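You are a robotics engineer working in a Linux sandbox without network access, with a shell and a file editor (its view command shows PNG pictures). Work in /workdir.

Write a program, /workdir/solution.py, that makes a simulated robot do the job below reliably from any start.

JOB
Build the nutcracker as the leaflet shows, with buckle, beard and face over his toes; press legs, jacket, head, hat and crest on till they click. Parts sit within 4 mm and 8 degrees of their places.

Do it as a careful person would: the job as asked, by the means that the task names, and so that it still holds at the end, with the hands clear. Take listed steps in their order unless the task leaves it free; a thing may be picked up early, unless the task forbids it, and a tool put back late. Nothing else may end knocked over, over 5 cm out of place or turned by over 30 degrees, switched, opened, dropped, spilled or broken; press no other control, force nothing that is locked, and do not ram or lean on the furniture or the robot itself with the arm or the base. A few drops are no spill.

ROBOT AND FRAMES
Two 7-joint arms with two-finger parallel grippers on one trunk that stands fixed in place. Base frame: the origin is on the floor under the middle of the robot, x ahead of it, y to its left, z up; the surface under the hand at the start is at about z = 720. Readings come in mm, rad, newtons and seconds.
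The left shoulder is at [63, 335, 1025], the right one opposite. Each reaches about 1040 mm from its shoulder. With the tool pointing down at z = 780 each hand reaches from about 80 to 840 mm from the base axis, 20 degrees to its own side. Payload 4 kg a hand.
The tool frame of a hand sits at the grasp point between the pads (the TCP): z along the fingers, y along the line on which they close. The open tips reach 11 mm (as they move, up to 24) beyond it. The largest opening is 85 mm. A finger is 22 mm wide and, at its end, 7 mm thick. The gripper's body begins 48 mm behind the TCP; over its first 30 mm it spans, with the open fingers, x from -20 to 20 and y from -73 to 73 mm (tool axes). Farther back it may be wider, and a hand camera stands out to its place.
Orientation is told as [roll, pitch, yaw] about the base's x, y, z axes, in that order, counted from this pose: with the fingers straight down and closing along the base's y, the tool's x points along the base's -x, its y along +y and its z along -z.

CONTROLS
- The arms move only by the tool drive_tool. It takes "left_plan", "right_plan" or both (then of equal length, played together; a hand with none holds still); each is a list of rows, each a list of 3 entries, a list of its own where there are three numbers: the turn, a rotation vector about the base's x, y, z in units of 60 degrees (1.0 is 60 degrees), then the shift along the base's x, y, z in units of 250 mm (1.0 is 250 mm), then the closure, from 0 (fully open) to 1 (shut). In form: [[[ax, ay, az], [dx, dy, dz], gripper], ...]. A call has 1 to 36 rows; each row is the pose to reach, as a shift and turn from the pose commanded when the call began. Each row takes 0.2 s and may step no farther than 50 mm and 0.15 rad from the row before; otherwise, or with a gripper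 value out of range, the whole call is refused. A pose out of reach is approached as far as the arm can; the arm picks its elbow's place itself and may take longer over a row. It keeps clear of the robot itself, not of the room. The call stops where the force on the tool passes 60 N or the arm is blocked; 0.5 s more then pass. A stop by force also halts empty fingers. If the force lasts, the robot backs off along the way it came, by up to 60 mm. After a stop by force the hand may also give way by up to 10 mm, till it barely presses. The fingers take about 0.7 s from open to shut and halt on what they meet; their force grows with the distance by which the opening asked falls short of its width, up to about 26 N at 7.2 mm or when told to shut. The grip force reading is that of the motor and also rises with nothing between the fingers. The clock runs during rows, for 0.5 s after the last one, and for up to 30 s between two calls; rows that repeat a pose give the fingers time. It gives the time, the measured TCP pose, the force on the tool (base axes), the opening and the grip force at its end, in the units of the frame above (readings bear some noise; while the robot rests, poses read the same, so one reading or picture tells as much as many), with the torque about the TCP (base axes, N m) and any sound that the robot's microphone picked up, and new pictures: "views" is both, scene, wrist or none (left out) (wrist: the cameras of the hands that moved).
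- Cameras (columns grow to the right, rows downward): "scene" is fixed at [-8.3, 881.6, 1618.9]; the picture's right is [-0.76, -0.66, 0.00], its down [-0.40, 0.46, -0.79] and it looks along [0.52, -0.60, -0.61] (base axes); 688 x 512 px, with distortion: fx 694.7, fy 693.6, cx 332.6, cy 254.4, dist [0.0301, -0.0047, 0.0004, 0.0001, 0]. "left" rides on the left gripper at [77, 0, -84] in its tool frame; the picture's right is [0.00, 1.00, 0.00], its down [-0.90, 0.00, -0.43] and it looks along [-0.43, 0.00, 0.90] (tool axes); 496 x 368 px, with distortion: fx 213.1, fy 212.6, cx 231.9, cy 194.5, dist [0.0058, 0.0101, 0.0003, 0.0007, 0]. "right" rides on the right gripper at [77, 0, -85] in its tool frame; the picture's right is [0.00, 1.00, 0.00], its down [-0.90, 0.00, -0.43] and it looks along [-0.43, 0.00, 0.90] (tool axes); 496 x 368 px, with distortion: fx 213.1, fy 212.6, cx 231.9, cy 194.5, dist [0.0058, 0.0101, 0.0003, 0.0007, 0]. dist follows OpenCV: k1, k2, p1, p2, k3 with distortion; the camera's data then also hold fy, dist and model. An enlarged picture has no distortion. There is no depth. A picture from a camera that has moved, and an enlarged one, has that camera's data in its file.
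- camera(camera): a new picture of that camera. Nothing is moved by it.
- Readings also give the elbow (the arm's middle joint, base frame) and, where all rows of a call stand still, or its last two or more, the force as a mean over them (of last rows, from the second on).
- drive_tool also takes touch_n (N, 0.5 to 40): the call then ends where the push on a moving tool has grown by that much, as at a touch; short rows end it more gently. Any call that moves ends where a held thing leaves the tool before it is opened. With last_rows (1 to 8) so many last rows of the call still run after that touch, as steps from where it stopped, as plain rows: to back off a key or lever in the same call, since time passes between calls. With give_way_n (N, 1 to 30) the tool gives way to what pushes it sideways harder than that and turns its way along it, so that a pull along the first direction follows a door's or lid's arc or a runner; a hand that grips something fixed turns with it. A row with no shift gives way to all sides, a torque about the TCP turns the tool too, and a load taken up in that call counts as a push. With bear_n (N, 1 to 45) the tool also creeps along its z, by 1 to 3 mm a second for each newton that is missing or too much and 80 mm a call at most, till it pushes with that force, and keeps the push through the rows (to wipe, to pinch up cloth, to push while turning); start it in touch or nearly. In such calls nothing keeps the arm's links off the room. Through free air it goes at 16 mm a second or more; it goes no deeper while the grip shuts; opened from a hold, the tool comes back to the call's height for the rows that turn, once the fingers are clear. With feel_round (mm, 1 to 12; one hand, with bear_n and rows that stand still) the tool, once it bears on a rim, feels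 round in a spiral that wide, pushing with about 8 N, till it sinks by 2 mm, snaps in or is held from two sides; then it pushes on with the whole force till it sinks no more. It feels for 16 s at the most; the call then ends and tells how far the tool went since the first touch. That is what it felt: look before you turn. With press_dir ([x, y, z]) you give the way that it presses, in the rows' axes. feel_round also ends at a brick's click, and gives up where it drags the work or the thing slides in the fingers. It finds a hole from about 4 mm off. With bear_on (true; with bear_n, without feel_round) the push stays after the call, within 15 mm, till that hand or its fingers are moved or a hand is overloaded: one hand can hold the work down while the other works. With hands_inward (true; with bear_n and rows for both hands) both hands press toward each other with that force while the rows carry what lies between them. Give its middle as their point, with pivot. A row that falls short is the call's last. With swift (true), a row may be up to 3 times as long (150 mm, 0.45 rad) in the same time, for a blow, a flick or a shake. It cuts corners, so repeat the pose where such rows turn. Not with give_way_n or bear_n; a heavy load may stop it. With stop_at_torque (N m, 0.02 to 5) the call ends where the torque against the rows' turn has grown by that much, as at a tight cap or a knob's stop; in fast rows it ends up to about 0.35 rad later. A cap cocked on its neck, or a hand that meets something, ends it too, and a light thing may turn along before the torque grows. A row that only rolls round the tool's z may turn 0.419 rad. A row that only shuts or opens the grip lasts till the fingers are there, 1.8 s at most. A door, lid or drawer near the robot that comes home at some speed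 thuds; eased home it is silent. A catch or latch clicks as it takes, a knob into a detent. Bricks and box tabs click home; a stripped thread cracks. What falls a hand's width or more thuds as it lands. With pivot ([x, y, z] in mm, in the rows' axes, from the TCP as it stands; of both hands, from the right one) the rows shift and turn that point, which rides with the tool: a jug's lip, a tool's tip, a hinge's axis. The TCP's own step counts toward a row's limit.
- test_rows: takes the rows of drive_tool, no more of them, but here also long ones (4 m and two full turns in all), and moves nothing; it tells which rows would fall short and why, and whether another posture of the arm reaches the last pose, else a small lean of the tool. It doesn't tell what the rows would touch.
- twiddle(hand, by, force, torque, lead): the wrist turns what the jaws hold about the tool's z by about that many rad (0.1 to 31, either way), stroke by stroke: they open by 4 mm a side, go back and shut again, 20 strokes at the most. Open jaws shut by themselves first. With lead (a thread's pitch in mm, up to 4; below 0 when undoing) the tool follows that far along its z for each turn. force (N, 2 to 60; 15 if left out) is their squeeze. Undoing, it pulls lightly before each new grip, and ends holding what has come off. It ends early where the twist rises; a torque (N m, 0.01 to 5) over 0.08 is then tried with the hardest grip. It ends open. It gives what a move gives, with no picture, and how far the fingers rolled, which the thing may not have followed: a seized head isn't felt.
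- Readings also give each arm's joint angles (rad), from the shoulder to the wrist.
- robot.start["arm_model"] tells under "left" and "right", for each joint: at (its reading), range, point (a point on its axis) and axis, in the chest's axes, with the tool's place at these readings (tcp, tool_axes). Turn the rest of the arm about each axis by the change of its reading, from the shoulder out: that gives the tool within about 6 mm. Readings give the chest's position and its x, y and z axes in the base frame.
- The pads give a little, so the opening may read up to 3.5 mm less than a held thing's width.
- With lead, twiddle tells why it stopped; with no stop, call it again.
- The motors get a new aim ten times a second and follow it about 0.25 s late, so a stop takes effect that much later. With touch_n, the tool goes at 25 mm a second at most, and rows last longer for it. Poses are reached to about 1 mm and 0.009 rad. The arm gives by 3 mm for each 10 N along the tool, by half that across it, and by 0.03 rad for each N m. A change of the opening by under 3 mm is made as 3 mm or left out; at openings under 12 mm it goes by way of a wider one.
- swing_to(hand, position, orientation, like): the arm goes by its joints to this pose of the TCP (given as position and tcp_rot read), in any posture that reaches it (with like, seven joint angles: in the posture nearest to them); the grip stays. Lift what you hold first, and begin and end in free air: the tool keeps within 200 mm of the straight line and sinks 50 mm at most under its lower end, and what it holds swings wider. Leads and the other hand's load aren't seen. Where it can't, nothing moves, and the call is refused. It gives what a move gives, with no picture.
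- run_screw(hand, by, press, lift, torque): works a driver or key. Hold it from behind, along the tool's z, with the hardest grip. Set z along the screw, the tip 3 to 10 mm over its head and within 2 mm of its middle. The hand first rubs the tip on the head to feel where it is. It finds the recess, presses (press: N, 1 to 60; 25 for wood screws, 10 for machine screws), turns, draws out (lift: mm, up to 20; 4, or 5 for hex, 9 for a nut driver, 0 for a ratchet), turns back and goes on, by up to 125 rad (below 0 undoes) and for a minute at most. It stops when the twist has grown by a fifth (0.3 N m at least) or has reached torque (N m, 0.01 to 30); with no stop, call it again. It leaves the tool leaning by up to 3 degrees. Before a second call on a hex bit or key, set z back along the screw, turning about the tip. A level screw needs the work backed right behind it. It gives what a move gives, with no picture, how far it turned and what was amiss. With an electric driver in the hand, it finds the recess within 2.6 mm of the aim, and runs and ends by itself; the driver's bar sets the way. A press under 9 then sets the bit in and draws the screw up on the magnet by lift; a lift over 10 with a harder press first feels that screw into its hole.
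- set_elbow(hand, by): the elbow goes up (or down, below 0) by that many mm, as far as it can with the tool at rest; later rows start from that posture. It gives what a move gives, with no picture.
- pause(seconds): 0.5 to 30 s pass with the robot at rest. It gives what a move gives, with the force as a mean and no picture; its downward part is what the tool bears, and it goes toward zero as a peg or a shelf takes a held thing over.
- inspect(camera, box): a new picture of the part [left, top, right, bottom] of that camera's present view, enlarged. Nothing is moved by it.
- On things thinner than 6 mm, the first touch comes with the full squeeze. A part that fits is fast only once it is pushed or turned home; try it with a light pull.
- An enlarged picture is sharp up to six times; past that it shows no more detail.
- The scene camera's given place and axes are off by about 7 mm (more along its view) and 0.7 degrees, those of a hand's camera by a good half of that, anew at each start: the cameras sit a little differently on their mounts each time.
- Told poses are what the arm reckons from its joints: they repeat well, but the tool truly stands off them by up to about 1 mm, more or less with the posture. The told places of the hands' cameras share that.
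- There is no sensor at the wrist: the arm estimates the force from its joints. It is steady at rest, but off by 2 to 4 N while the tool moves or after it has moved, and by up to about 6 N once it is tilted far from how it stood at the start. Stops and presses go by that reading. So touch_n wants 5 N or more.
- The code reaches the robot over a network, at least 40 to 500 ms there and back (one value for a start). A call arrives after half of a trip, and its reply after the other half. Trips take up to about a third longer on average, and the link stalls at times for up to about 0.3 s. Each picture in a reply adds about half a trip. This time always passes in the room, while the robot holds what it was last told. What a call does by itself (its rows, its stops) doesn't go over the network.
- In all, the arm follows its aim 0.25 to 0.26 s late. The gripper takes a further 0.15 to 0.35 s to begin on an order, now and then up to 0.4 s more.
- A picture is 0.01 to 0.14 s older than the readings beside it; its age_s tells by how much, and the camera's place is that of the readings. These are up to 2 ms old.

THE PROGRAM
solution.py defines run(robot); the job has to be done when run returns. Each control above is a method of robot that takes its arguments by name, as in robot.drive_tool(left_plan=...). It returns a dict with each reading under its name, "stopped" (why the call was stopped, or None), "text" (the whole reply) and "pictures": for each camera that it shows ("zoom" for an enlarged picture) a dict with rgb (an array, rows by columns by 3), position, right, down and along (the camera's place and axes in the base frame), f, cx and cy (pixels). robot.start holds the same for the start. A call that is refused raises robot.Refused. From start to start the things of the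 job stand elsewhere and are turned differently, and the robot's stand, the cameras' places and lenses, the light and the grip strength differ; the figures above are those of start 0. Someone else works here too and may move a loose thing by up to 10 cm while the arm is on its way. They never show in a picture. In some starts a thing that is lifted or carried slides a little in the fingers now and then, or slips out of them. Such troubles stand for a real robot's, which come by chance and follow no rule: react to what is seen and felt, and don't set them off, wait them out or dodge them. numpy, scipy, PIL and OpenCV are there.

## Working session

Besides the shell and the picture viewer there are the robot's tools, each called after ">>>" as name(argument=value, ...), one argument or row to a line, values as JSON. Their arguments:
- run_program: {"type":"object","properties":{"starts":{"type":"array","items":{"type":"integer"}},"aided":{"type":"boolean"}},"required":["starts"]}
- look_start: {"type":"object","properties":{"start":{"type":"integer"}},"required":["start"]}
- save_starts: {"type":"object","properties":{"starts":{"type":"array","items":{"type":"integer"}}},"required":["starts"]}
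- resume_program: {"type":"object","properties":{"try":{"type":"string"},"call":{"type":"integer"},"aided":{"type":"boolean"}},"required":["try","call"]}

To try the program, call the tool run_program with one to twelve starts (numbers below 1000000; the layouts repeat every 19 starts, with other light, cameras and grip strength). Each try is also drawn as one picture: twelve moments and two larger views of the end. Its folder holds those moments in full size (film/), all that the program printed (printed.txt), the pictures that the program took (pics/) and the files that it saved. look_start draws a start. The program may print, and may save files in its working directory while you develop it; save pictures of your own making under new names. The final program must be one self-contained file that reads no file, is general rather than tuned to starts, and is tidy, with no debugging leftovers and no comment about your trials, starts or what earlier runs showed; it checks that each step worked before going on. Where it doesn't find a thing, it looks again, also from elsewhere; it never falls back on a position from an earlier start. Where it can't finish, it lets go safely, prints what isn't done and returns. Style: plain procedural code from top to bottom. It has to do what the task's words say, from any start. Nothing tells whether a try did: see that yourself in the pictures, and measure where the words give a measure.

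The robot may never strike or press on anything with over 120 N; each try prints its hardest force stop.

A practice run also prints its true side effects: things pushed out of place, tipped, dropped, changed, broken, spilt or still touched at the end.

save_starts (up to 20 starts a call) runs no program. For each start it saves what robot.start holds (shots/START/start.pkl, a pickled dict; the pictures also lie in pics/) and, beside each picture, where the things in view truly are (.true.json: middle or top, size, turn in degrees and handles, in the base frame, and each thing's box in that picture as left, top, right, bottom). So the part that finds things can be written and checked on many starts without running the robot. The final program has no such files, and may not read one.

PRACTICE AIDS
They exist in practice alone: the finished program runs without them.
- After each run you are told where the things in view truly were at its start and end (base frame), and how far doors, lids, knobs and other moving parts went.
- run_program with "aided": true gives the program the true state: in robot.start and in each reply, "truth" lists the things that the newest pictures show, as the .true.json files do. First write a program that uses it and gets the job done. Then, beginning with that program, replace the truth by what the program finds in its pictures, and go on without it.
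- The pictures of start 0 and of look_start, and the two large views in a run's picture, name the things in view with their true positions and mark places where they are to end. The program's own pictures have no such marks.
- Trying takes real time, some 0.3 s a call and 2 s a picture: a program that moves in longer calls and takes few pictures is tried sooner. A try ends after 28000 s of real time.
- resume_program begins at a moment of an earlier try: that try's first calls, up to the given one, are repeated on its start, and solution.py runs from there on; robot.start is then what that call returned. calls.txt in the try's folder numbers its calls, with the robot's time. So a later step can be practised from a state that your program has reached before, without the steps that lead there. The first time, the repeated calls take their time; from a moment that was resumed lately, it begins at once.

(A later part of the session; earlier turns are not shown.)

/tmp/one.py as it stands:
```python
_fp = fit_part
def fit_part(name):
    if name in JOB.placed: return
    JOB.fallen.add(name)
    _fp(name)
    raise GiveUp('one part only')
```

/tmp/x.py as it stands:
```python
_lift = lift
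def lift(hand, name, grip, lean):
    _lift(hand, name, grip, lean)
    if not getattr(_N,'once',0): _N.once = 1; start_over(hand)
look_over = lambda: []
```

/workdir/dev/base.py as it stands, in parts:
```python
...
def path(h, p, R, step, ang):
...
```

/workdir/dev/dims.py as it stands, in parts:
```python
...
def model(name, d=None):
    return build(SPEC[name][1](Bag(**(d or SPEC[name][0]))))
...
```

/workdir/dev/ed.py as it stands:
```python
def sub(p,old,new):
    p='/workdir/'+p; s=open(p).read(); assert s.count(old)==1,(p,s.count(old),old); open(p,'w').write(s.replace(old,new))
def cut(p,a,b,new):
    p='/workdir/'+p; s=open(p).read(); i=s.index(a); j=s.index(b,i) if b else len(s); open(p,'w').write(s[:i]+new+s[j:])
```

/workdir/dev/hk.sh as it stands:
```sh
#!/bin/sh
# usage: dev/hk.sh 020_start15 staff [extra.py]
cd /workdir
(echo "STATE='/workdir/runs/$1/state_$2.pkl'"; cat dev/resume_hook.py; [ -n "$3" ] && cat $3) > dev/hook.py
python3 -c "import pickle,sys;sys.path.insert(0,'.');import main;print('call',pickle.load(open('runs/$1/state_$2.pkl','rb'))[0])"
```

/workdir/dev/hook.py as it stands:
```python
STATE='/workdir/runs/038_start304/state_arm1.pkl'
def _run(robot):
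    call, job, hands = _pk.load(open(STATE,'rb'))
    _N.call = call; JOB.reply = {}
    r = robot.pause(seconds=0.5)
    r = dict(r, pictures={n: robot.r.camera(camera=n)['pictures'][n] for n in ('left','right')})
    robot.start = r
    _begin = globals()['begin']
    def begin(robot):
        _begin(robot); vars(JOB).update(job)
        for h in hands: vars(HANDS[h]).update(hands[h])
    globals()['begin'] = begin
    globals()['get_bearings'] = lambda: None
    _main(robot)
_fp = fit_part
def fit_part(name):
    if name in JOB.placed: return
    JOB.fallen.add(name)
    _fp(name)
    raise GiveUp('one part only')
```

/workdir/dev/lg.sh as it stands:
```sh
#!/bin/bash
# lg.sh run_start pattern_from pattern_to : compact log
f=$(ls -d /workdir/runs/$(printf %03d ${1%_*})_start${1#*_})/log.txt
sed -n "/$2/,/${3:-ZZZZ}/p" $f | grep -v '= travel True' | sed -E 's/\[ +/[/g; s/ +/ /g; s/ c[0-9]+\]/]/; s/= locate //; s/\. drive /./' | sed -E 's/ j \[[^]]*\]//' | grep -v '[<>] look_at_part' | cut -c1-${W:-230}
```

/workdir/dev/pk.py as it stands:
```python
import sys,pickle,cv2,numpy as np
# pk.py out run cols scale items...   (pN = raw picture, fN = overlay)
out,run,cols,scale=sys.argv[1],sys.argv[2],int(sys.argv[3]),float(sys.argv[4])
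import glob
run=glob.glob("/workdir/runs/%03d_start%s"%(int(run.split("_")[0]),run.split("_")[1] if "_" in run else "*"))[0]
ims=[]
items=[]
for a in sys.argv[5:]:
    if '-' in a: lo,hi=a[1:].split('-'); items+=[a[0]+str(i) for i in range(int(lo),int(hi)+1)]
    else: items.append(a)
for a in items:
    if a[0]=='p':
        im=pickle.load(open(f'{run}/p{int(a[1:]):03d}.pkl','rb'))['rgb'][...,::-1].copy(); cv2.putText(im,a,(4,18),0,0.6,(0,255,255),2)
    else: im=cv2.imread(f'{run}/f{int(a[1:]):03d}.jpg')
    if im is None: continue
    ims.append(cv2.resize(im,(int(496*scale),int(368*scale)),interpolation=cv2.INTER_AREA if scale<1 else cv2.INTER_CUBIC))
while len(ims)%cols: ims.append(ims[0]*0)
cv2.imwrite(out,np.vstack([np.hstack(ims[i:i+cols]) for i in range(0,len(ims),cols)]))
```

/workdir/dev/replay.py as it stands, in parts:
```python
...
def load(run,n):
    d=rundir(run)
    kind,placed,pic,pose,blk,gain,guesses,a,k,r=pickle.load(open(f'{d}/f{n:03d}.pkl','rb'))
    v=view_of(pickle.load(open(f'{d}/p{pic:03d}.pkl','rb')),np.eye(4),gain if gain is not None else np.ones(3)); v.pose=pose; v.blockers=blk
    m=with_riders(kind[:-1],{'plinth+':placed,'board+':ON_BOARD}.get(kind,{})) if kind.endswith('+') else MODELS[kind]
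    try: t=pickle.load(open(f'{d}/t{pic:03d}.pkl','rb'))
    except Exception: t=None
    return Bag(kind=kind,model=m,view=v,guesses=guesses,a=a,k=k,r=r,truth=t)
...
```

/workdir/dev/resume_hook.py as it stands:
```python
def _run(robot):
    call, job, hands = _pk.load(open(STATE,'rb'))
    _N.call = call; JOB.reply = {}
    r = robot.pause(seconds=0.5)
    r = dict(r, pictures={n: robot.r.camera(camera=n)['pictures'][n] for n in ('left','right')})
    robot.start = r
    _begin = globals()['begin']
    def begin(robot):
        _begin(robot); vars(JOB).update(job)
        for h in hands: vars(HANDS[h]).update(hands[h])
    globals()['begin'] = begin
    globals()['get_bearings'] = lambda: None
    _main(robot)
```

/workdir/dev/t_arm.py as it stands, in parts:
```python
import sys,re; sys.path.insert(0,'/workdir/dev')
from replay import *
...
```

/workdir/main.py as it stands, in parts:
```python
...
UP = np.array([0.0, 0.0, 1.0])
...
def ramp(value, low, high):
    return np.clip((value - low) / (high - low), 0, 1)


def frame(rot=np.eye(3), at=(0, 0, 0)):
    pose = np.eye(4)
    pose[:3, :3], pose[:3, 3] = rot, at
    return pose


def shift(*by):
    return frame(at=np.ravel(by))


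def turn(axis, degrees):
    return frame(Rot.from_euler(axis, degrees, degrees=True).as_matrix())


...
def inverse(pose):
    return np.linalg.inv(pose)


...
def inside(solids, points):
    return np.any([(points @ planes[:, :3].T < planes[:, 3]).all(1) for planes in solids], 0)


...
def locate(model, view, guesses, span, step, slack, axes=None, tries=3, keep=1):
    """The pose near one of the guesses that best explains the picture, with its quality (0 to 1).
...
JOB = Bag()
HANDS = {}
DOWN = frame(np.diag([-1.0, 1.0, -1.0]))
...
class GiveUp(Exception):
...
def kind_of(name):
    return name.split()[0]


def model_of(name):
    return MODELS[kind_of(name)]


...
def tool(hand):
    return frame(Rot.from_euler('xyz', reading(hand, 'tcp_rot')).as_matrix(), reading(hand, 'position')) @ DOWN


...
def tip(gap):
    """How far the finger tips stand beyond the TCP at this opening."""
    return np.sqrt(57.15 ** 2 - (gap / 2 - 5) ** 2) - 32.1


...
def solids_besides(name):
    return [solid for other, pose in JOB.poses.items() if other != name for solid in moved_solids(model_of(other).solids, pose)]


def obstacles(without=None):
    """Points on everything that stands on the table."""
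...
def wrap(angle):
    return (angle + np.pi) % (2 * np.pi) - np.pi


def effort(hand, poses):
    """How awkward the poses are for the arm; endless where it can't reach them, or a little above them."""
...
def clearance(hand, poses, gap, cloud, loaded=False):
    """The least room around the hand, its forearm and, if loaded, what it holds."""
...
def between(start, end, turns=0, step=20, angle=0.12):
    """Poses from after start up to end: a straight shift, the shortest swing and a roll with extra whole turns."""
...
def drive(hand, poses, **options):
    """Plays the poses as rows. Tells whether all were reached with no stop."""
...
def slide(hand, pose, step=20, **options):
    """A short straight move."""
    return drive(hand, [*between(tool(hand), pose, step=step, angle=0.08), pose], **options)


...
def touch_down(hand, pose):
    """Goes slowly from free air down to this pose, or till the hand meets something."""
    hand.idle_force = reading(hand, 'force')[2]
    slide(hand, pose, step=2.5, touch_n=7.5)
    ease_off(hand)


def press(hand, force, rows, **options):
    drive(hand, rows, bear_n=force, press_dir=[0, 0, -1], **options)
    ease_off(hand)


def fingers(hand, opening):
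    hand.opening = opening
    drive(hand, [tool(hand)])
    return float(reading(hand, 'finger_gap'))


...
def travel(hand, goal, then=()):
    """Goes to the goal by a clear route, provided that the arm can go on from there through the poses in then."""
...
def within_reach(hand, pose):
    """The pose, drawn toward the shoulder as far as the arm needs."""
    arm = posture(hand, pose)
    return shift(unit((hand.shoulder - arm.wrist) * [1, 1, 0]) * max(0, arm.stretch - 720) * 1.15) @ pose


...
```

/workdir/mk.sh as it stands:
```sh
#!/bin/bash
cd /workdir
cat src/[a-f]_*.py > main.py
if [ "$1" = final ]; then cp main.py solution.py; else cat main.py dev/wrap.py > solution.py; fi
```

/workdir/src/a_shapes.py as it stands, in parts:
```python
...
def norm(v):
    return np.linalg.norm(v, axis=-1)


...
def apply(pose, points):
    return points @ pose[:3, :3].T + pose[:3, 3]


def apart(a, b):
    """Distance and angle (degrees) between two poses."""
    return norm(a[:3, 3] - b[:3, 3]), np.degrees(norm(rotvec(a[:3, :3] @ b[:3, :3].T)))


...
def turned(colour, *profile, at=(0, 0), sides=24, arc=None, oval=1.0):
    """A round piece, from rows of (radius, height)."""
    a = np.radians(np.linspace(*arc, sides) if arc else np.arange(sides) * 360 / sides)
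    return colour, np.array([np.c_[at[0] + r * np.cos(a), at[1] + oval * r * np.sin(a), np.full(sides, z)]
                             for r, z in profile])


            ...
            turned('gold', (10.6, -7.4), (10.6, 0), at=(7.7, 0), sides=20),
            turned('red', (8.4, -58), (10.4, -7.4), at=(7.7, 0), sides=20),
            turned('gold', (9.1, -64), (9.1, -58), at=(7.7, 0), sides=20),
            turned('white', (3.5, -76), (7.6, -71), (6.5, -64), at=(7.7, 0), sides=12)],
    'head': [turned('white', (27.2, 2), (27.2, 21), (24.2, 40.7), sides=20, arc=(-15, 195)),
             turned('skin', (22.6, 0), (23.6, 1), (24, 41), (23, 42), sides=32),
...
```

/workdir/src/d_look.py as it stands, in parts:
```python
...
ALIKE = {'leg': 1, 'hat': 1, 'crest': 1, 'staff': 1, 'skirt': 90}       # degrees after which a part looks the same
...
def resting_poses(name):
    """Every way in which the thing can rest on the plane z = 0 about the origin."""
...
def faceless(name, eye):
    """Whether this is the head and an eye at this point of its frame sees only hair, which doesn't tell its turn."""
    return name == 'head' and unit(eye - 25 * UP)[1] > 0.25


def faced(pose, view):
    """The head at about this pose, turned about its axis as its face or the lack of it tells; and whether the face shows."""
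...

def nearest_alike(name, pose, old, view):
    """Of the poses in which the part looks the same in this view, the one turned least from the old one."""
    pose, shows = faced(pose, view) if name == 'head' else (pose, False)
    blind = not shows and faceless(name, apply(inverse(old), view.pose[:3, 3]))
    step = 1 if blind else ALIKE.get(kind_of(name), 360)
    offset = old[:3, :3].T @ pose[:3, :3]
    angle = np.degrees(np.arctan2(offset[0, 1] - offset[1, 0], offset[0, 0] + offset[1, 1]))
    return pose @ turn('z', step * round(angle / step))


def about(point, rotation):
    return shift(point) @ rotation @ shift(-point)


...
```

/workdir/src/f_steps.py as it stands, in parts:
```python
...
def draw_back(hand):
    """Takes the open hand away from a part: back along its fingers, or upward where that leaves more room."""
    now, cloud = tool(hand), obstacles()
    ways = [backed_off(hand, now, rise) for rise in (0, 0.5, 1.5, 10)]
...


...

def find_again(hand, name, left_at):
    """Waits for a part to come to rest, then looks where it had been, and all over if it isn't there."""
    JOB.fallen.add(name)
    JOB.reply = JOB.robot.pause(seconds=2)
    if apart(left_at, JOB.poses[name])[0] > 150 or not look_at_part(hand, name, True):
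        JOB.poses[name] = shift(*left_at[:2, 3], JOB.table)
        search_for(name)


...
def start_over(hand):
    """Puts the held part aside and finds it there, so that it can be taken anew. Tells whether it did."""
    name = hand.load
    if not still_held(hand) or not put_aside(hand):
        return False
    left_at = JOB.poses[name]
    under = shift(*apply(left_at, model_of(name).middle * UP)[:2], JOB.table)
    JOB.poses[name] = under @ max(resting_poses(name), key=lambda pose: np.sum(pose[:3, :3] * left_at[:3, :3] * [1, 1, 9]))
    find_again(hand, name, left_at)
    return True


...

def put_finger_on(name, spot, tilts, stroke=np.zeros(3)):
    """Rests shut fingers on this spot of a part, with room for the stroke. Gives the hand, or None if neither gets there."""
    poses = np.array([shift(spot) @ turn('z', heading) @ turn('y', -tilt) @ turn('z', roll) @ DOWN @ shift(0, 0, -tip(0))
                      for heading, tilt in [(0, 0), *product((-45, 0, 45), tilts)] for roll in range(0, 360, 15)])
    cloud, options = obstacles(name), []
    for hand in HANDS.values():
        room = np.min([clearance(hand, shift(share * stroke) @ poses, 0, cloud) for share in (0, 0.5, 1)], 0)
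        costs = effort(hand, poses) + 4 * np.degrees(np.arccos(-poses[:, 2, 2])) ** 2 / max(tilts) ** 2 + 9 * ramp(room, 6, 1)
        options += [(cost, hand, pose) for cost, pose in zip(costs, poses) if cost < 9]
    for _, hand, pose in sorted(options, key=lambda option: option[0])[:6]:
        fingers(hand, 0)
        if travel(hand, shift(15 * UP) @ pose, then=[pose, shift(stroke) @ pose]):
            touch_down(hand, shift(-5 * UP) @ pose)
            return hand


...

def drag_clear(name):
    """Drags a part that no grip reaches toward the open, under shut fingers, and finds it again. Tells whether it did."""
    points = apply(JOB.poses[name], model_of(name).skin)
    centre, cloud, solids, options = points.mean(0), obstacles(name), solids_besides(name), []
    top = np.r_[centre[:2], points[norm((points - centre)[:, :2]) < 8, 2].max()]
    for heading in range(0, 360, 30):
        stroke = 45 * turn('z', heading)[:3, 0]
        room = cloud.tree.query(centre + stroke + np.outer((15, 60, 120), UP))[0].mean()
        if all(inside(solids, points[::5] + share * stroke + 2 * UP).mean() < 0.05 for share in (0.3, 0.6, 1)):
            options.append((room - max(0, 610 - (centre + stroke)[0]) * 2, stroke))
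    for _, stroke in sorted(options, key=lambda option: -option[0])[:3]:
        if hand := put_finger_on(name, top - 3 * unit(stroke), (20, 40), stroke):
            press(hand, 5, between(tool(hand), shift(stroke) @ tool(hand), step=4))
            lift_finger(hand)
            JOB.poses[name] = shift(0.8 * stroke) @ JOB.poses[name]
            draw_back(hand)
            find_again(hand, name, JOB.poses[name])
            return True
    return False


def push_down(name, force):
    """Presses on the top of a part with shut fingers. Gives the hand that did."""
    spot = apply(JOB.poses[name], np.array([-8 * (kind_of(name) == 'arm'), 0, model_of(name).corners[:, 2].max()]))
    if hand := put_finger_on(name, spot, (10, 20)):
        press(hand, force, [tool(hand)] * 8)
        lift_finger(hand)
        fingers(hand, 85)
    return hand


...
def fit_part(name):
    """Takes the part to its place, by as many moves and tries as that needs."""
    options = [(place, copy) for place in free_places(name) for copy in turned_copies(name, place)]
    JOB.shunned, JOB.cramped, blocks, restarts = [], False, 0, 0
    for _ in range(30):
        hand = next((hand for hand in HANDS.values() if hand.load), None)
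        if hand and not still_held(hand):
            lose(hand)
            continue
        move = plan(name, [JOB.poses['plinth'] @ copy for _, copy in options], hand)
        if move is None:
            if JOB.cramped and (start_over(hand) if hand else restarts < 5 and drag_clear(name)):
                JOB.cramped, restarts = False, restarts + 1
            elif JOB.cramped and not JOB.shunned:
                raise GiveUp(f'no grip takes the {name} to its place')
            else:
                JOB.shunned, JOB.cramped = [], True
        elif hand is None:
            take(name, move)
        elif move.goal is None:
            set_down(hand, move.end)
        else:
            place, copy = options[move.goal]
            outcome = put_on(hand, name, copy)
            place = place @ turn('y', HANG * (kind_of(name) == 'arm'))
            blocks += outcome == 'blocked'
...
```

View /tmp/a.png

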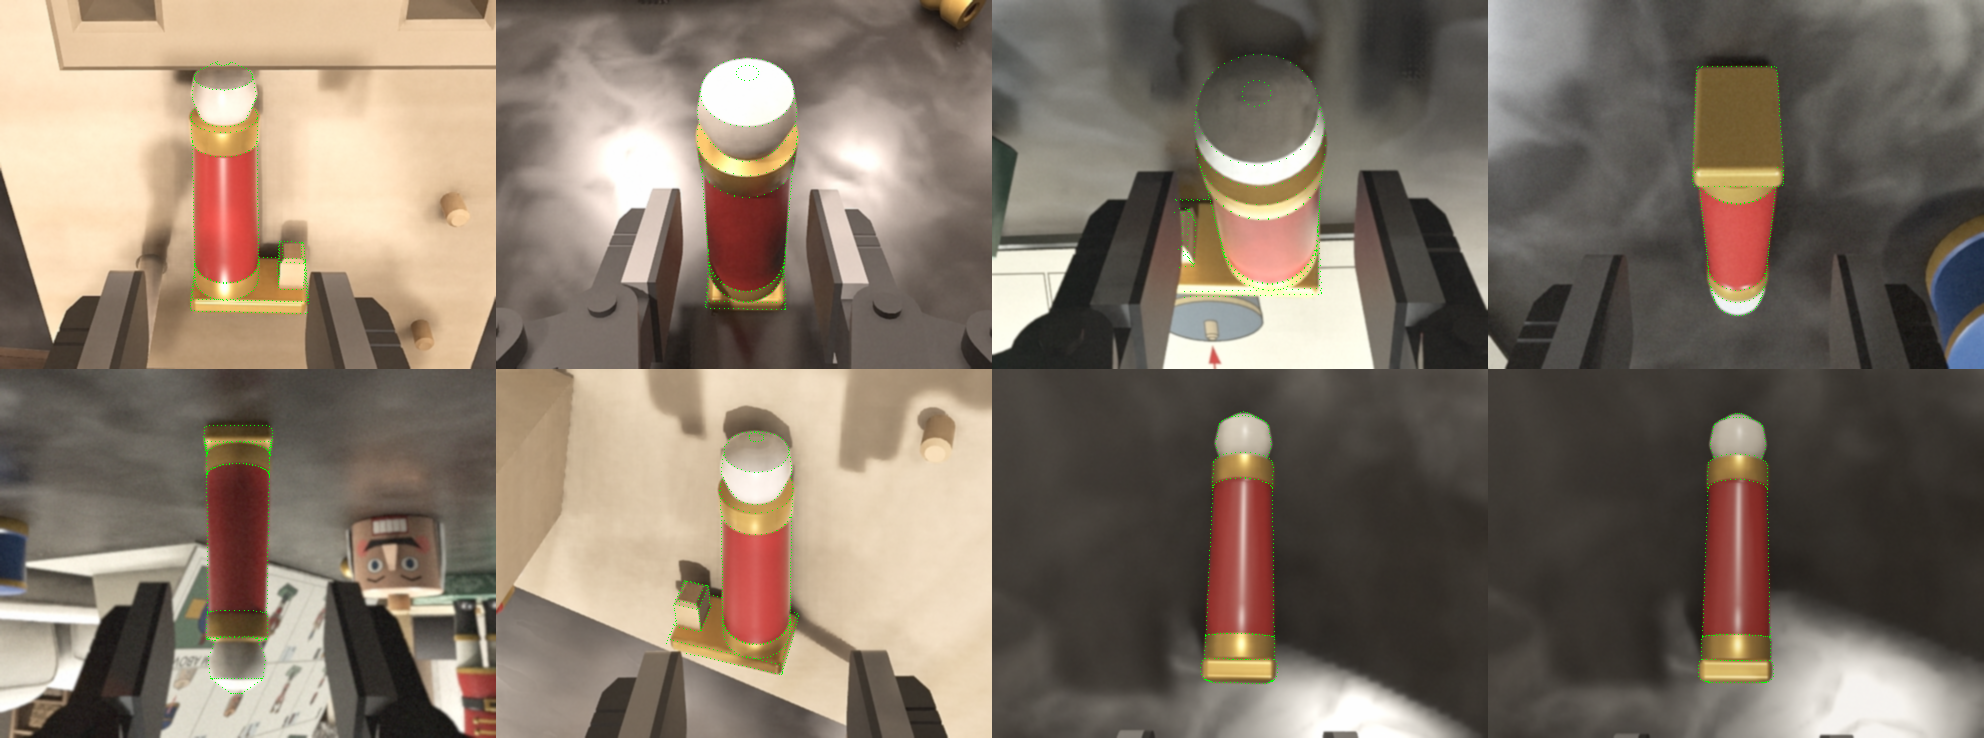

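```bash
cd /workdir && cat > /tmp/e1.py <<'E'
import sys; sys.path.insert(0,'/workdir/dev')
from ed import *
cut('src/a_shapes.py',"            turned('red', (8.4, -58)","    'head': [","""            turned('red', (9.15, -53), (10.4, -7.4), at=(7.7, 0), sides=20),
            turned('gold', (9.25, -60.5), (9.25, -53), at=(7.7, 0), sides=20),
            turned('white', (0.5, -76.3), (7.75, -72), (8.6, -66.3), (6.3, -60.5), at=(7.7, 0), sides=16)],
""")
sub('src/f_steps.py',"4 * np.degrees(np.arccos(-poses[:, 2, 2])) ** 2 / max(tilts) ** 2","2 * (1 + poses[:, 2, 2]) / (1 - np.cos(np.radians(max(tilts))))")
sub('src/f_steps.py',"press(hand, 5, between","press(hand, 7, between")
E
python3 /tmp/e1.py && ./mk.sh && cat > /tmp/v.py <<'E'
import sys,re; sys.path.insert(0,'/workdir/dev')
from replay import *
from collections import defaultdict
Q=defaultdict(dict)
for log in sorted(glob.glob('/workdir/runs/0[34]*/log.txt')):
    run=log.split('/')[-2]; run=run[:3]+'_'+run[9:]
    for l in open(log):
        m=re.search(r'locate f(\d+) p(\d+) (\w+) q(\d.\d\d) e(\S+) c(\S+).*tilt (\d+)/(\d+)',l)
        if not m or float(m.group(4))<0.6 or abs(int(m.group(7))-int(m.group(8)))>6: continue
        k=(m.group(3),int(m.group(8))>30); Q[k][run,m.group(2)]=max(Q[k].get((run,m.group(2)),(0,)),(float(m.group(4)),float(m.group(5)),float(m.group(6)),int(m.group(1))))
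for k in sorted(Q): v=np.array(list(Q[k].values())); print(k,len(v),np.percentile(v[:,:3],[10,50],axis=0).round(2).tolist())
# hanging arms: shift of the fit with the new model
out=[]
for (run,p),v in list(Q['arm',False].items())[::12]:
    f=load(run,v[3]); r=locate(f.model,f.view,f.guesses,*f.a,**f.k)
    t=min([t for t in f.truth if 'arm' in t['name']],key=lambda t:norm(apply(r.pose,f.model.middle)-t['centre']))
    out.append([f.r.quality,r.quality,*apart(r.pose,f.r.pose),norm(apply(f.r.pose,f.model.middle)-t['centre']),norm(apply(r.pose,f.model.middle)-t['centre'])])
print(len(out),np.percentile(out,[10,50,90,100],axis=0).round(2).tolist())
E
python3 /tmp/v.py
```

```text
('arm', False) 508 [[0.82, 0.8, 0.84], [0.89, 0.87, 0.93]]
('arm', True) 90 [[0.75, 0.67, 0.81], [0.79, 0.75, 0.89]]
('belt', False) 237 [[0.88, 0.86, 0.81], [0.92, 0.92, 0.95]]
('board', False) 34 [[0.75, 0.82, 0.46], [0.8, 0.88, 0.62]]
('crest', False) 137 [[0.81, 0.77, 0.75], [0.85, 0.82, 0.9]]
('crest', True) 138 [[0.83, 0.77, 0.79], [0.88, 0.85, 0.93]]
('hat', False) 211 [[0.85, 0.89, 0.73], [0.89, 0.92, 0.85]]
('head', False) 312 [[0.68, 0.68, 0.61], [0.87, 0.89, 0.81]]
('head', True) 14 [[0.72, 0.64, 0.8], [0.78, 0.75, 0.85]]
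('jacket', False) 183 [[0.82, 0.84, 0.74], [0.86, 0.89, 0.83]]
('jacket', True) 145 [[0.84, 0.8, 0.87], [0.88, 0.86, 0.92]]
('leg', False) 544 [[0.86, 0.88, 0.79], [0.91, 0.92, 0.9]]
('leg', True) 4 [[0.79, 0.87, 0.68], [0.9, 0.92, 0.88]]
('plinth', False) 441 [[0.79, 0.76, 0.76], [0.85, 0.81, 0.89]]
('skirt', False) 283 [[0.9, 0.91, 0.81], [0.94, 0.95, 0.93]]
('skirt', True) 4 [[0.88, 0.86, 0.9], [0.9, 0.88, 0.92]]
('staff', False) 107 [[0.81, 0.76, 0.76], [0.87, 0.86, 0.92]]
('staff', True) 25 [[0.87, 0.85, 0.9], [0.91, 0.89, 0.95]]
43 [[0.82, 0.84, 0.0, 0.0, 0.93, 1.1], [0.87, 0.91, 0.16, 0.53, 1.49, 1.54], [0.95, 0.96, 3.55, 2.75, 2.87, 3.23], [0.98, 0.98, 6.54, 14.76, 4.66, 4.74]]
```

```bash
cd /workdir && dev/hk.sh 038_start307 leg2 /tmp/one.py
```

```text
call 100
```

>>> resume_program(
  try="038_start307",
  call=122,
  aided=true,
)

```text
start 307: the program ran to its end; ended at 349 s after 90 calls; force stops 0; side effects: none; picture: runs/041_start307/film.png
truly, at the start (base frame, mm): nutcracker plinth middle [640.0, 36.0, 738.0], turned 61.0 degrees; coat skirt middle [643.0, -105.0, 746.0], turned 15.0 degrees; buckled belt middle [733.0, 363.0, 746.0], turned -96.0 degrees; sleeved arm middle [796.0, 279.0, 795.0], turned -96.0 degrees; sleeved arm middle [803.0, 342.0, 795.0], turned 84.0 degrees; parade staff middle [674.0, 364.0, 810.0], turned -96.0 degrees; booted leg middle [634.0, 268.0, 780.0], turned -96.0 degrees; booted leg middle [693.0, 261.0, 780.0], turned -96.0 degrees; braided jacket middle [577.0, -205.0, 758.0], turned -90.0 degrees; painted head middle [669.0, -366.0, 746.0], turned -129.0 degrees; tall hat middle [778.0, -337.0, 744.0], turned -108.0 degrees; hat crest middle [608.0, -292.0, 729.0],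 turned -170.0 degrees; nutcracker leaflet middle [833.0, -38.0, 853.0], turned -91.0 degrees; nutcracker parts board middle [725.0, 318.0, 775.0], turned -96.0 degrees
truly, at the end (base frame, mm): nutcracker plinth middle [640.0, 36.0, 738.0], turned 61.0 degrees; coat skirt middle [643.0, -105.0, 746.0], turned 15.0 degrees; buckled belt middle [733.0, 363.0, 746.0], turned -96.0 degrees; sleeved arm middle [796.0, 279.0, 795.0], turned -96.0 degrees; sleeved arm middle [803.0, 342.0, 795.0], turned 84.0 degrees; parade staff middle [674.0, 364.0, 810.0], turned -96.0 degrees; booted leg middle [647.0, 48.0, 784.0], turned 165.0 degrees; booted leg middle [726.0, 66.0, 733.0], turned 165.0 degrees; braided jacket middle [577.0, -205.0, 758.0], turned -90.0 degrees; painted head middle [669.0, -366.0, 746.0], turned -129.0 degrees; tall hat middle [778.0, -337.0, 744.0], turned -108.0 degrees; hat crest middle [608.0, -292.0, 729.0], turned -170.0 degrees
Stopped: no grip takes the leg 2 to its place. Not done: leg 2, skirt, belt, jacket, arm 1, arm 2, head, hat, crest, staff.
```

```bash
cd /workdir && W=150 dev/lg.sh 41_307 '> search_for' | grep -v -E '\] ?\.[lr] [0-9]+ \[' | head -40
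```

```text
[104 t174] > search_for leg 2
[107 t177] > find board
[108 t177] f3 p3 board+ q0.76 e0.71 c0.82 n1 [723. 318.8 718.6][-0.2 0. -96.1] ERR [-1.9 0.8 -1.6] yaw -0 tilt 0/0
[109 t177] f4 p4 board+ q0.75 e0.71 c0.82 n1 [722.9 318.7 718.7][-0.2 0.1 -96. ] ERR [-2. 0.6 -1.5] yaw -0 tilt 0/0
[109 t177] < find True
[109 t177] > find leg 2
[110 t177] f5 p5 leg 2+ q0.32 e0.19 c0.70 n38 [667.1 229.5 752.3]zyz[51.8 88.6 -1.3] 
[111 t177] f6 p6 leg 2+ q0.88 e0.85 c0.93 n38 [727.5 97.3 730.9]zyz[-97.2 88.1 8.3] 
[111 t177] < find True
[111 t177] = plan None
[111 t177] = plan None
[111 t177] > drag_clear leg 2
[115 t193] .l 10 {'touch_n': 7.5} [723.2 57. 768.8] F [-1.5 0.4 4.7] gap 0.0 
[117 t196] .l 12 {'bear_n': 7} [723.4 101.1 766.4] F [-2.4 -1.2 6. ] gap 0.0 
[122 t206] . pause l 0 {'seconds': 2} [722.4 102.7 866.6] F [-1.3 1.4 0.2] gap 0.0 
[123 t208] f7 p7 leg q0.33 e0.26 c0.49 n3 [725. 133.8 731. ]zyz[-91.6 88.2 6.4] ERR [-1.1 33.3 -0.8] yaw 0 tilt 88/88
[123 t208] f8 p7 leg q0.47 e0.36 c0.72 n40 [696.9 72.3 731.3]zyz[20.4 88.7 -1.1] ERR [9. 25. -0.8] yaw -0 tilt 89/88
[123 t208] f9 p7 leg q0.59 e0.49 c0.77 n100 [696.8 77.7 731.6]zyz[0.5 83.6 -0.9] ERR [11.1 17.1 3. ] yaw -0 tilt 84/88
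[123 t208] > search_for leg 2
[126 t214] > find leg 2
[127 t214] f10 p9 leg 2+ q0.88 e0.83 c0.95 n38 [727.6 100.7 730.9]zyz[-97.4 88.1 4.7] 
[127 t214] < find True
[127 t214] < drag_clear True
[127 t214] = plan None
[127 t214] = plan None
[127 t214] > drag_clear leg 2
[131 t225] .l 9 {'touch_n': 7.5} [723.3 60.6 768.8] F [-0.6 -0.6 3.6] gap 0.0 
[133 t228] .l 12 {'bear_n': 7} [724. 105.4 766. ] F [-2.4 0.5 7.4] gap 0.0 
[137 t236] . pause l 0 {'seconds': 2} [722.8 105.9 867.2] F [-0.8 0.9 -0.8] gap 0.0 
[138 t239] f11 p10 leg q0.49 e0.44 c0.57 n3 [733.1 145.7 731.1]zyz[-96.5 88.4 -6.5] ERR [3.6 42.4 -0.8] yaw -0 tilt 88/88
[138 t239] f12 p10 leg q0.53 e0.45 c0.70 n40 [696.2 93.1 731.1]zyz[-8.2 88.4 0. ] ERR [10.2 23.4 -0.8] yaw 0 tilt 88/88
[138 t239] f13 p10 leg q0.54 e0.40 c0.86 n100 [737.9 113.2 766.2]zyz[-105.8 119.5 -1.5] ERR [3.6 16.1 13.8] yaw 0 tilt 119/88
[138 t239] > search_for leg 2
[141 t244] > find leg 2
[142 t244] f14 p12 leg 2+ q0.86 e0.81 c0.95 n38 [726.3 103.3 731. ]zyz[-95. 88.1 -1. ] 
[143 t244] f15 p13 leg 2+ q0.59 e0.49 c0.78 n38 [721.3 -6. 731.7]zyz[88.9 89.2 11.2] 
[143 t244] f16 p13 leg q0.62 e0.52 c0.80 n100 [720.6 -6.2 734. ]zyz[88.8 91.7 2.9] ERR [-3.6 -30.7 -0.1] yaw -0 tilt 92/88
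[143 t244] < find True
[143 t244] < drag_clear True
[143 t244] = plan None
```

```bash
cd /workdir && python3 dev/pk.py /tmp/a.png 41_307 3 1 p2 f6 f7 f10 f11 f14
```

```text
(no output)
```

View /tmp/a.png

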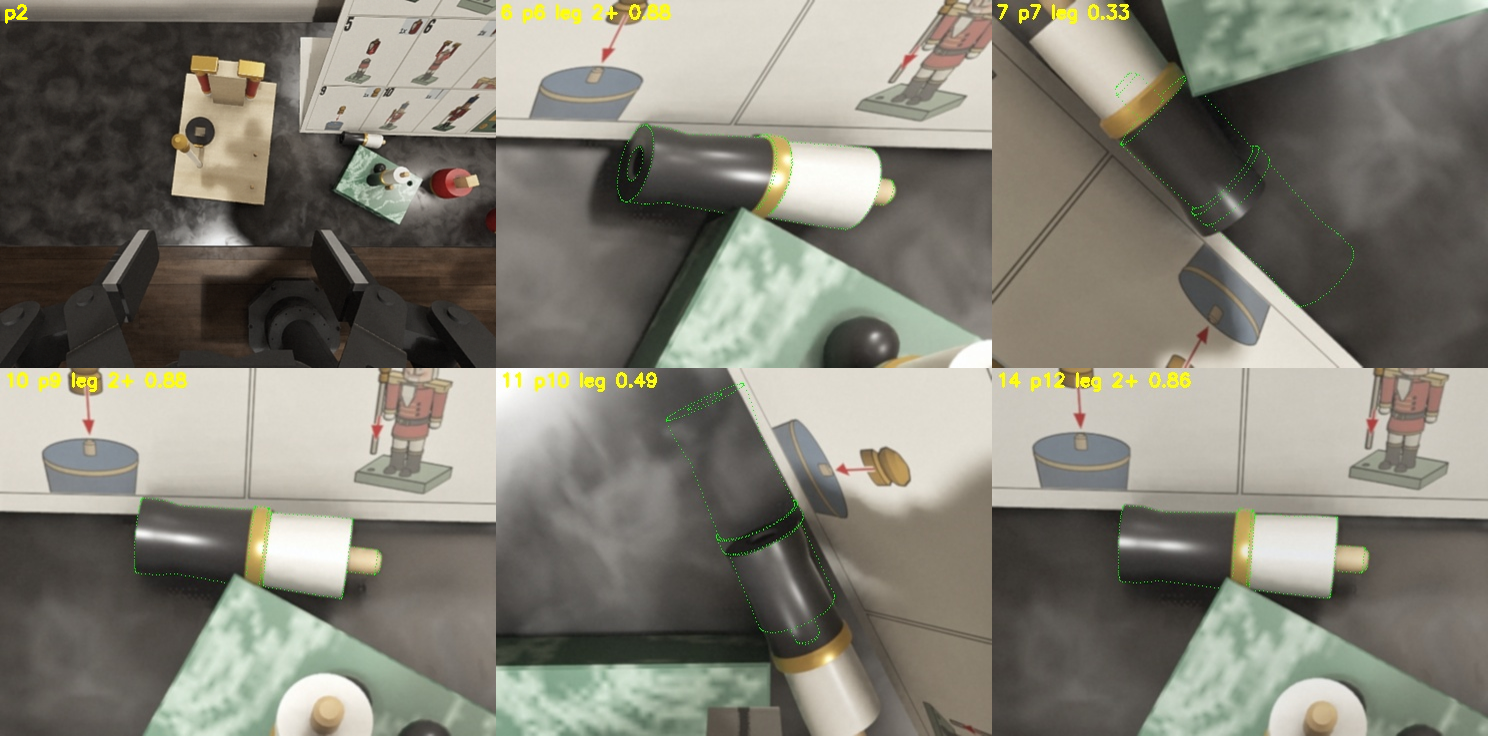

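```bash
cd /workdir && cat > /tmp/e1.py <<'E'
import sys; sys.path.insert(0,'/workdir/dev')
from ed import *
cut('src/f_steps.py','def put_finger_on','def push_down','''def put_finger(name, spot, tilts, stroke=np.zeros(3), beside=False):
    """Lowers shut fingers to this spot on or beside a part, with room for the stroke. Gives the hand that got there."""
    poses = np.array([shift(spot) @ turn('z', heading) @ turn('y', -tilt) @ turn('z', roll) @ DOWN @ shift(0, 0, -tip(0))
                      for heading, tilt in [(0, 0), *product((-45, 0, 45), tilts)] for roll in range(0, 360, 15)])
    leaning = (1 + poses[:, 2, 2]) / (1 - np.cos(np.radians(max(tilts))))
    clouds, options = [obstacles(None if beside else name), obstacles(name), obstacles(name)], []
    for hand in HANDS.values():
        costs = effort(hand, poses) + 2 * leaning
        for share, cloud in zip((0, 0.5, 1), clouds):
            left = costs < 9
            costs[left] += 9 * ramp(clearance(hand, shift(share * stroke) @ poses[left], 0, cloud), 5, 0.5) ** 2
        options += [(cost, hand, pose) for cost, pose in zip(costs, poses) if cost < 9]
    for _, hand, pose in sorted(options, key=lambda option: option[0])[:6]:
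        fingers(hand, 0)
        if travel(hand, shift(15 * UP) @ pose, then=[pose, shift(stroke) @ pose]):
            touch_down(hand, pose if beside else shift(-5 * UP) @ pose)
            return hand


def lift_finger(hand):
    slide(hand, within_reach(hand, shift(35 * UP) @ tool(hand)), step=10)


def nudges(name):
    """Strokes that take a part toward the open, the best first: from beside it, or failing that from its top."""
    points = apply(JOB.poses[name], model_of(name).skin)
    centre, cloud, solids, options = points.mean(0), obstacles(name), solids_besides(name), []
    top = np.r_[centre[:2], points[norm((points - centre)[:, :2]) < 8, 2].max()]
    for heading in range(0, 360, 15):
        way, side = turn('z', heading)[:3, :2].T
        rear = np.min((points - centre) @ way, where=np.abs((points - centre) @ side) < 11, initial=0)
        before, after = [cloud.tree.query(centre + far * way + np.outer((15, 60, 120), UP))[0].mean() for far in (0, 45)]
        gain = after - before - 2 * max(0, 610 - centre[0] - 45 * way[0]) * (way[0] < 0)
        if gain > 0 and all(inside(solids, points[::5] + far * way + 2 * UP).mean() < 0.04 for far in (15, 30, 45)):
            options += [(gain + 50, centre + (rear - 15) * way, 55 * way, True), (gain, top - 3 * way, 45 * way, False)]
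    return [option[1:] for option in sorted(options, key=lambda option: -option[0])]


def nudge_clear(name):
    """Pushes a part that no grip reaches out of its corner, and finds it again. Tells whether it did."""
    for spot, stroke, beside in nudges(name):
        if hand := put_finger(name, spot, (20, 40), stroke, beside):
            rows = between(tool(hand), shift(stroke) @ tool(hand), step=4)
            if beside:
                drive(hand, rows, touch_n=10)
            else:
                press(hand, 7, rows)
            lift_finger(hand)
            JOB.poses[name] = shift(0.8 * stroke) @ JOB.poses[name]
            draw_back(hand)
            find_again(hand, name, JOB.poses[name])
            return True
    return False


''')
sub('src/f_steps.py','drag_clear(name)','nudge_clear(name)')
sub('src/f_steps.py','put_finger_on(','put_finger(')
sub('dev/wrap.py','drag_clear','nudge_clear')
E
python3 /tmp/e1.py && ./mk.sh
```

```text
(no output)
```

>>> resume_program(
  try="038_start307",
  call=122,
  aided=true,
)

```text
start 307: the program ran to its end; ended at 491 s after 153 calls; force stops 0; side effects: none; picture: runs/042_start307/film.png
truly, at the start (base frame, mm): nutcracker plinth middle [640.0, 36.0, 738.0], turned 61.0 degrees; coat skirt middle [643.0, -105.0, 746.0], turned 15.0 degrees; buckled belt middle [733.0, 363.0, 746.0], turned -96.0 degrees; sleeved arm middle [796.0, 279.0, 795.0], turned -96.0 degrees; sleeved arm middle [803.0, 342.0, 795.0], turned 84.0 degrees; parade staff middle [674.0, 364.0, 810.0], turned -96.0 degrees; booted leg middle [634.0, 268.0, 780.0], turned -96.0 degrees; booted leg middle [693.0, 261.0, 780.0], turned -96.0 degrees; braided jacket middle [577.0, -205.0, 758.0], turned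 -90.0 degrees; painted head middle [669.0, -366.0, 746.0], turned -129.0 degrees; tall hat middle [778.0, -337.0, 744.0], turned -108.0 degrees; hat crest middle [608.0, -292.0, 729.0], turned -170.0 degrees; nutcracker leaflet middle [833.0, -38.0, 853.0], turned -91.0 degrees; nutcracker parts board middle [725.0, 318.0, 775.0], turned -96.0 degrees
truly, at the end (base frame, mm): nutcracker plinth middle [640.0, 36.0, 738.0], turned 61.0 degrees; coat skirt middle [643.0, -105.0, 746.0], turned 15.0 degrees; buckled belt middle [733.0, 363.0, 746.0], turned -96.0 degrees; sleeved arm middle [796.0, 279.0, 795.0], turned -96.0 degrees; sleeved arm middle [803.0, 342.0, 795.0], turned 84.0 degrees; parade staff middle [674.0, 364.0, 810.0], turned -96.0 degrees; booted leg middle [647.0, 48.0, 784.0], turned 165.0 degrees; booted leg middle [633.0, 23.0, 784.0], turned -115.0 degrees; braided jacket middle [626.0, -161.0, 758.0], turned -79.0 degrees; painted head middle [669.0, -366.0, 746.0], turned -129.0 degrees; tall hat middle [778.0, -337.0, 744.0], turned -108.0 degrees; hat crest middle [608.0, -292.0, 729.0], turned -170.0 degrees
Stopped: one part only. Not done: skirt, belt, jacket, arm 1, arm 2, head, hat, crest, staff.
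```

```bash
cd /workdir && W=150 dev/lg.sh 42_307 '> nudge' | grep -v -E '\] ?\.[lr] [0-9]+ \[' | head -40
```

```text
[111 t177] > nudge_clear leg 2
[112 t188] > park left
[117 t194] .r 7 {'touch_n': 7.5} [717.4 -2.2 756.3] F [0. -1.6 -0.9] gap 0.0 
[118 t196] .r 14 {'touch_n': 10} [716.9 48.2 756.6] F [0. -0.5 -0.4] gap 0.0 ["stopped in row 14 (right hand): the force on the tool changed by as muc
[121 t204] . pause l 0 {'seconds': 2} [429.6 600.3 1000.2] F [-0.3 0.8 -0.3] gap 84.9 
[122 t207] f7 p7 leg q0.96 e0.95 c0.98 n3 [730.7 135.8 732.2]zyz[-95.2 89.6 3.8] ERR [-0.9 0.5 -0.6] yaw -0 tilt 90/90
[122 t207] f8 p7 leg q0.96 e0.95 c0.98 n39 [730.7 135.8 732.2]zyz[-95.2 89.6 3.8] ERR [-0.9 0.5 -0.6] yaw -0 tilt 90/90
[122 t207] < nudge_clear True
[122 t207] = plan None
[122 t207] = plan leg 2 left w25.5 lean0 tilt 15 at [721.1 84.6 751.4] goal 10 end [631.6 23.4 743.3][0. 0. -149.2]
[122 t207] > take leg 2
[122 t207] > park right
[127 t216] f9 p8 leg q0.92 e0.91 c0.94 n3 [729.9 135.1 731.9]zyz[-95.2 89.6 -165.7] ERR [-1.7 -0.2 -0.8] yaw 0 tilt 90/90
[127 t216] f10 p8 leg q0.92 e0.91 c0.94 n39 [729.9 135.1 731.9]zyz[-95.2 89.6 -165.7] ERR [-1.7 -0.2 -0.8] yaw 0 tilt 90/90
[128 t216] .l 17 {'touch_n': 10} [716.4 84.9 771.2] F [-1.2 2.2 0.3] gap 34.4 ["stopped in row 14 (left hand): the force on the tool changed by as muc
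[129 t221] = plan leg 2 right w25.5 lean0 tilt 15 at [720.3 83.9 751.2] goal 11 end [631.6 23.4 743.3][0. 0. -134.2]
[129 t221] > take leg 2
[129 t221] > park left
[134 t230] f11 p9 leg q0.93 e0.92 c0.95 n3 [730.6 135.8 732.2]zyz[-95. 89.7 -163.1] ERR [-0.9 0.5 -0.6] yaw -0 tilt 90/90
[134 t230] f12 p9 leg q0.93 e0.92 c0.94 n39 [730.6 135.8 732.2]zyz[-95. 89.7 -163.1] ERR [-0.9 0.5 -0.6] yaw -0 tilt 90/90
[135 t230] .r 17 {'touch_n': 10} [716.4 85.2 771.9] F [-1.1 -1.8 1.1] gap 34.7 ["stopped in row 14 (right hand): the force on the tool changed by as m
[136 t236] = plan leg 2 left w25.5 lean0 tilt 15 at [721.2 84.5 751.4] goal 10 end [631.6 23.4 743.3][0. 0. -149.2]
[136 t236] > take leg 2
[136 t236] > park right
[141 t244] f13 p10 leg q0.91 e0.90 c0.92 n3 [730.1 135.1 731.9]zyz[-95.2 89.6 -166. ] ERR [-1.4 -0.2 -0.8] yaw 0 tilt 90/90
[141 t244] f14 p10 leg q0.91 e0.90 c0.92 n39 [730.1 135.1 731.9]zyz[-95.2 89.6 -165.9] ERR [-1.4 -0.2 -0.8] yaw 0 tilt 90/90
[142 t244] .l 16 {'touch_n': 10} [716.4 85.1 771.3] F [-1. 1.1 2. ] gap 34.4 ["stopped in row 13 (left hand): the force on the tool changed by as much
[143 t250] = plan leg 2 right w25.5 lean0 tilt 15 at [720.5 83.9 751.2] goal 11 end [631.6 23.4 743.3][0. 0. -134.2]
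[143 t250] > take leg 2
[143 t250] > park left
[148 t259] f15 p11 leg q0.93 e0.91 c0.95 n3 [730.5 135.8 732.1]zyz[-95. 89.6 -163.5] ERR [-1. 0.5 -0.7] yaw -0 tilt 90/90
[148 t259] f16 p11 leg q0.93 e0.91 c0.95 n39 [730.5 135.8 732.1]zyz[-95. 89.6 -163.4] ERR [-1. 0.5 -0.7] yaw -0 tilt 90/90
[149 t259] .r 16 {'touch_n': 10} [717.6 84.7 772.1] F [0.8 -1.1 1.9] gap 34.7 ["stopped in row 13 (right hand): the force on the tool changed by as mu
[150 t264] = plan leg 2 left w25.5 lean0 tilt 15 at [721.1 84.6 751.3] goal 10 end [631.6 23.4 743.3][0. 0. -149.2]
[150 t264] > take leg 2
[150 t264] > park right
[155 t274] f17 p12 leg q0.94 e0.93 c0.95 n3 [730. 135. 731.8]zyz[-95.2 89.6 -165.7] ERR [-1.5 -0.4 -0.9] yaw 0 tilt 90/90
[155 t274] f18 p12 leg q0.93 e0.93 c0.95 n39 [730. 135. 731.8]zyz[-95.2 89.6 -165.7] ERR [-1.5 -0.4 -0.9] yaw 0 tilt 90/90
[156 t274] .l 16 {'touch_n': 10} [716.4 83.8 771.2] F [-0.2 1.1 0.8] gap 34.4 ["stopped in row 13 (left hand): the force on the tool changed by as muc
[157 t279] = plan leg 2 right w25.5 lean0 tilt 15 at [720.5 83.8 751.1] goal 11 end [631.6 23.4 743.3][0. 0. -134.2]
```

```bash
cd /workdir && cat > /tmp/e1.py <<'E'
import sys; sys.path.insert(0,'/workdir/dev')
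from ed import *
cut('src/f_steps.py','        if move is None:\n','        elif hand is None:','''        cornered = hand is None and (move is None or len(JOB.shunned) > 3) and (JOB.cramped or name in JOB.fallen)
        if cornered and pushes < 4 and nudge_clear(name):
            JOB.shunned, JOB.cramped, pushes = [], False, pushes + 1
        elif move is None:
            if JOB.cramped and hand and start_over(hand):
                JOB.cramped = False
            elif JOB.cramped and not JOB.shunned:
                raise GiveUp(f'no grip takes the {name} to its place')
            else:
                JOB.shunned, JOB.cramped = [], True
''')
sub('src/f_steps.py','blocks, restarts =','blocks, pushes =')
sub('src/f_steps.py','for _ in range(30):','for _ in range(40):')
sub('src/f_steps.py',"    for heading in range(0, 360, 15):\n        way, side","    low = np.r_[centre[:2], min(centre[2], points[:, 2].min() + 14)]\n    for heading in range(0, 360, 15):\n        way, side")
sub('src/f_steps.py',"(gain + 50, centre + (rear - 15) * way","(gain + 50, low + (rear - 15) * way")
E
python3 /tmp/e1.py && ./mk.sh; W=170 dev/lg.sh 38_303 'DROP' | grep -v -E '\] ?\.[lr] [0-9]+ \[' | tail -22;  W=170 dev/lg.sh 38_306 'DROP skirt' | head -12
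```

```text
[203 t279] = look_at_load True hold [-40.3 0.1 -23.2]zyz[0.1 87.4 -89.2]
[203 t279] < holds_steady True
[204 t279] f74 p66 plinth+ q0.87 e0.90 c0.82 n5 [653.2 158.8 721.6][0. 0.1 164.8] ERR [1.2 -0.2 2.1] yaw 2 tilt 0/0
[204 t279] = measure_figure [653. 158.7 813.6][-0. -0.3 -15.7]
[206 t282] > holds_steady right
[207 t282] f75 p67 skirt q0.87 e0.88 c0.85 n1 [652.7 158.9 831.5][-0.1 -0.6 -15.7] ERR [0.4 1. 2. ] yaw 0 tilt 1/0
[207 t282] = look_at_load True hold [-40.3 0.3 -23. ]zyz[0.2 87.4 -89.2]
[207 t282] < holds_steady True
[209 t283] .r 8 {'touch_n': 7.5} [646.9 138.1 866.4] F [-1.3 -1. 1. ] gap 18.0 ["stopped in row 6 (right hand): the force on the tool changed by as much as was asked; the
[210 t285] .r 14 {'bear_n': 9} [648.1 138.3 866.4] F [0.2 2.2 9. ] gap 18.0 
[213 t292] < put_on blocked
[213 t292] = plan None
[213 t292] = plan None
[213 t292] > put_aside right
[213 t292] < put_aside False
Stopped: no grip takes the skirt to its place. Not done: skirt, belt, jacket, arm 1, arm 2, head, hat, crest, staff.
[213 t292] > put_aside right
[213 t292] < put_aside False
There is no safe place to leave the skirt.
[213 t292] > park right
[216 t300] . swing r 0 {'hand': 'right', 'position': [430.0, -600.0, 1000.0], 'orientation': [0.0, 0.0872664625997166, 3.141592653589793], 'like': [-0.7, 0.3, 0, 1.7, 0, 
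[216 t307] > park left
[164 t259] DROP skirt [624.7 -96.8 845.8][-0.2 -0.4 -11.4]
[165 t259] .r 2 [606.6 -44.3 905.1] F [0.6 0.4 -1.9] gap 32.8 ['heard: thud']
[166 t261] .r 1 [606.6 -44.3 905.1] F [0.6 0.4 -1.8] gap 0.0 
[166 t263] = travel False right
[166 t263] > lose right
The skirt slipped out of the right hand.
[167 t263] .r 1 [606.6 -44.3 905.1] F [0.7 0.3 -1.7] gap 85.3 
[168 t265] . pause l 0 {'seconds': 2} [429.8 599.9 1000.1] F [1.6 0.9 0.5] gap 38.5 
[168 t268] > search_for skirt
[170 t268] .r 5 [540. -80.1 1024.7] F [1.7 0.8 -0.8] gap 85.3 
[171 t270] > find skirt
[172 t270] f55 p61 skirt+ q0.94 e0.97 c0.81 n154 [610.5 -51.9 744.4][-0.1 -0. 68.1] ERR [-0.6 0.2 -0.1] yaw 0 tilt 0/0
```

```bash
cd /workdir && cat > /tmp/e1.py <<'E'
import sys; sys.path.insert(0,'/workdir/dev')
from ed import *
cut('src/d_look.py','def nearest_alike','def about','''def turned_like(old, pose, step):
    """The pose, turned about its z by whole steps of so many degrees till it is nearest to the old one."""
    offset = old[:3, :3].T @ pose[:3, :3]
    angle = np.degrees(np.arctan2(offset[0, 1] - offset[1, 0], offset[0, 0] + offset[1, 1]))
    return pose @ turn('z', step * round(angle / step))


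def nearest_alike(name, pose, old, view):
    """Of the poses in which the part looks the same in this view, the one turned least from the old one."""
    pose, shows = faced(pose, view) if name == 'head' else (pose, False)
    blind = not shows and faceless(name, apply(inverse(old), view.pose[:3, 3]))
    return turned_like(old, pose, 1 if blind else ALIKE.get(kind_of(name), 360))


''')
cut('src/f_steps.py',"    JOB.poses[name] = under @ max(resting_poses","    find_again(hand, name, left_at)\n    return True",'''    rests = [turned_like(left_at, pose, ALIKE.get(kind_of(name), 360)) for pose in resting_poses(name)]
    JOB.poses[name] = under @ min(rests, key=lambda pose: norm(((pose - left_at)[:3, :3] * [1, 1, 3]).ravel()))
''')
E
python3 /tmp/e1.py && ./mk.sh; cat /tmp/one.py > /tmp/x.py; cat >> /tmp/x.py <<'E'
_fp2 = fit_part
def fit_part(name):
    if name == 'skirt':
        h = HANDS['right']; h.load = 'skirt'; h.width = 18.0; h.opening = 0
        h.hold = DOWN @ frame(Rot.from_euler('ZYZ', [0.2, 87.4, -89.2], degrees=True).as_matrix(), [-40.3, 0.3, -23]) @ turn('z', 90)
        JOB.poses[name] = shift(600, 0, 749) @ turn('y', 90)
    _fp2(name)
E
dev/hk.sh 038_start303 skirt /tmp/x.py
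```

```text
call 158
```

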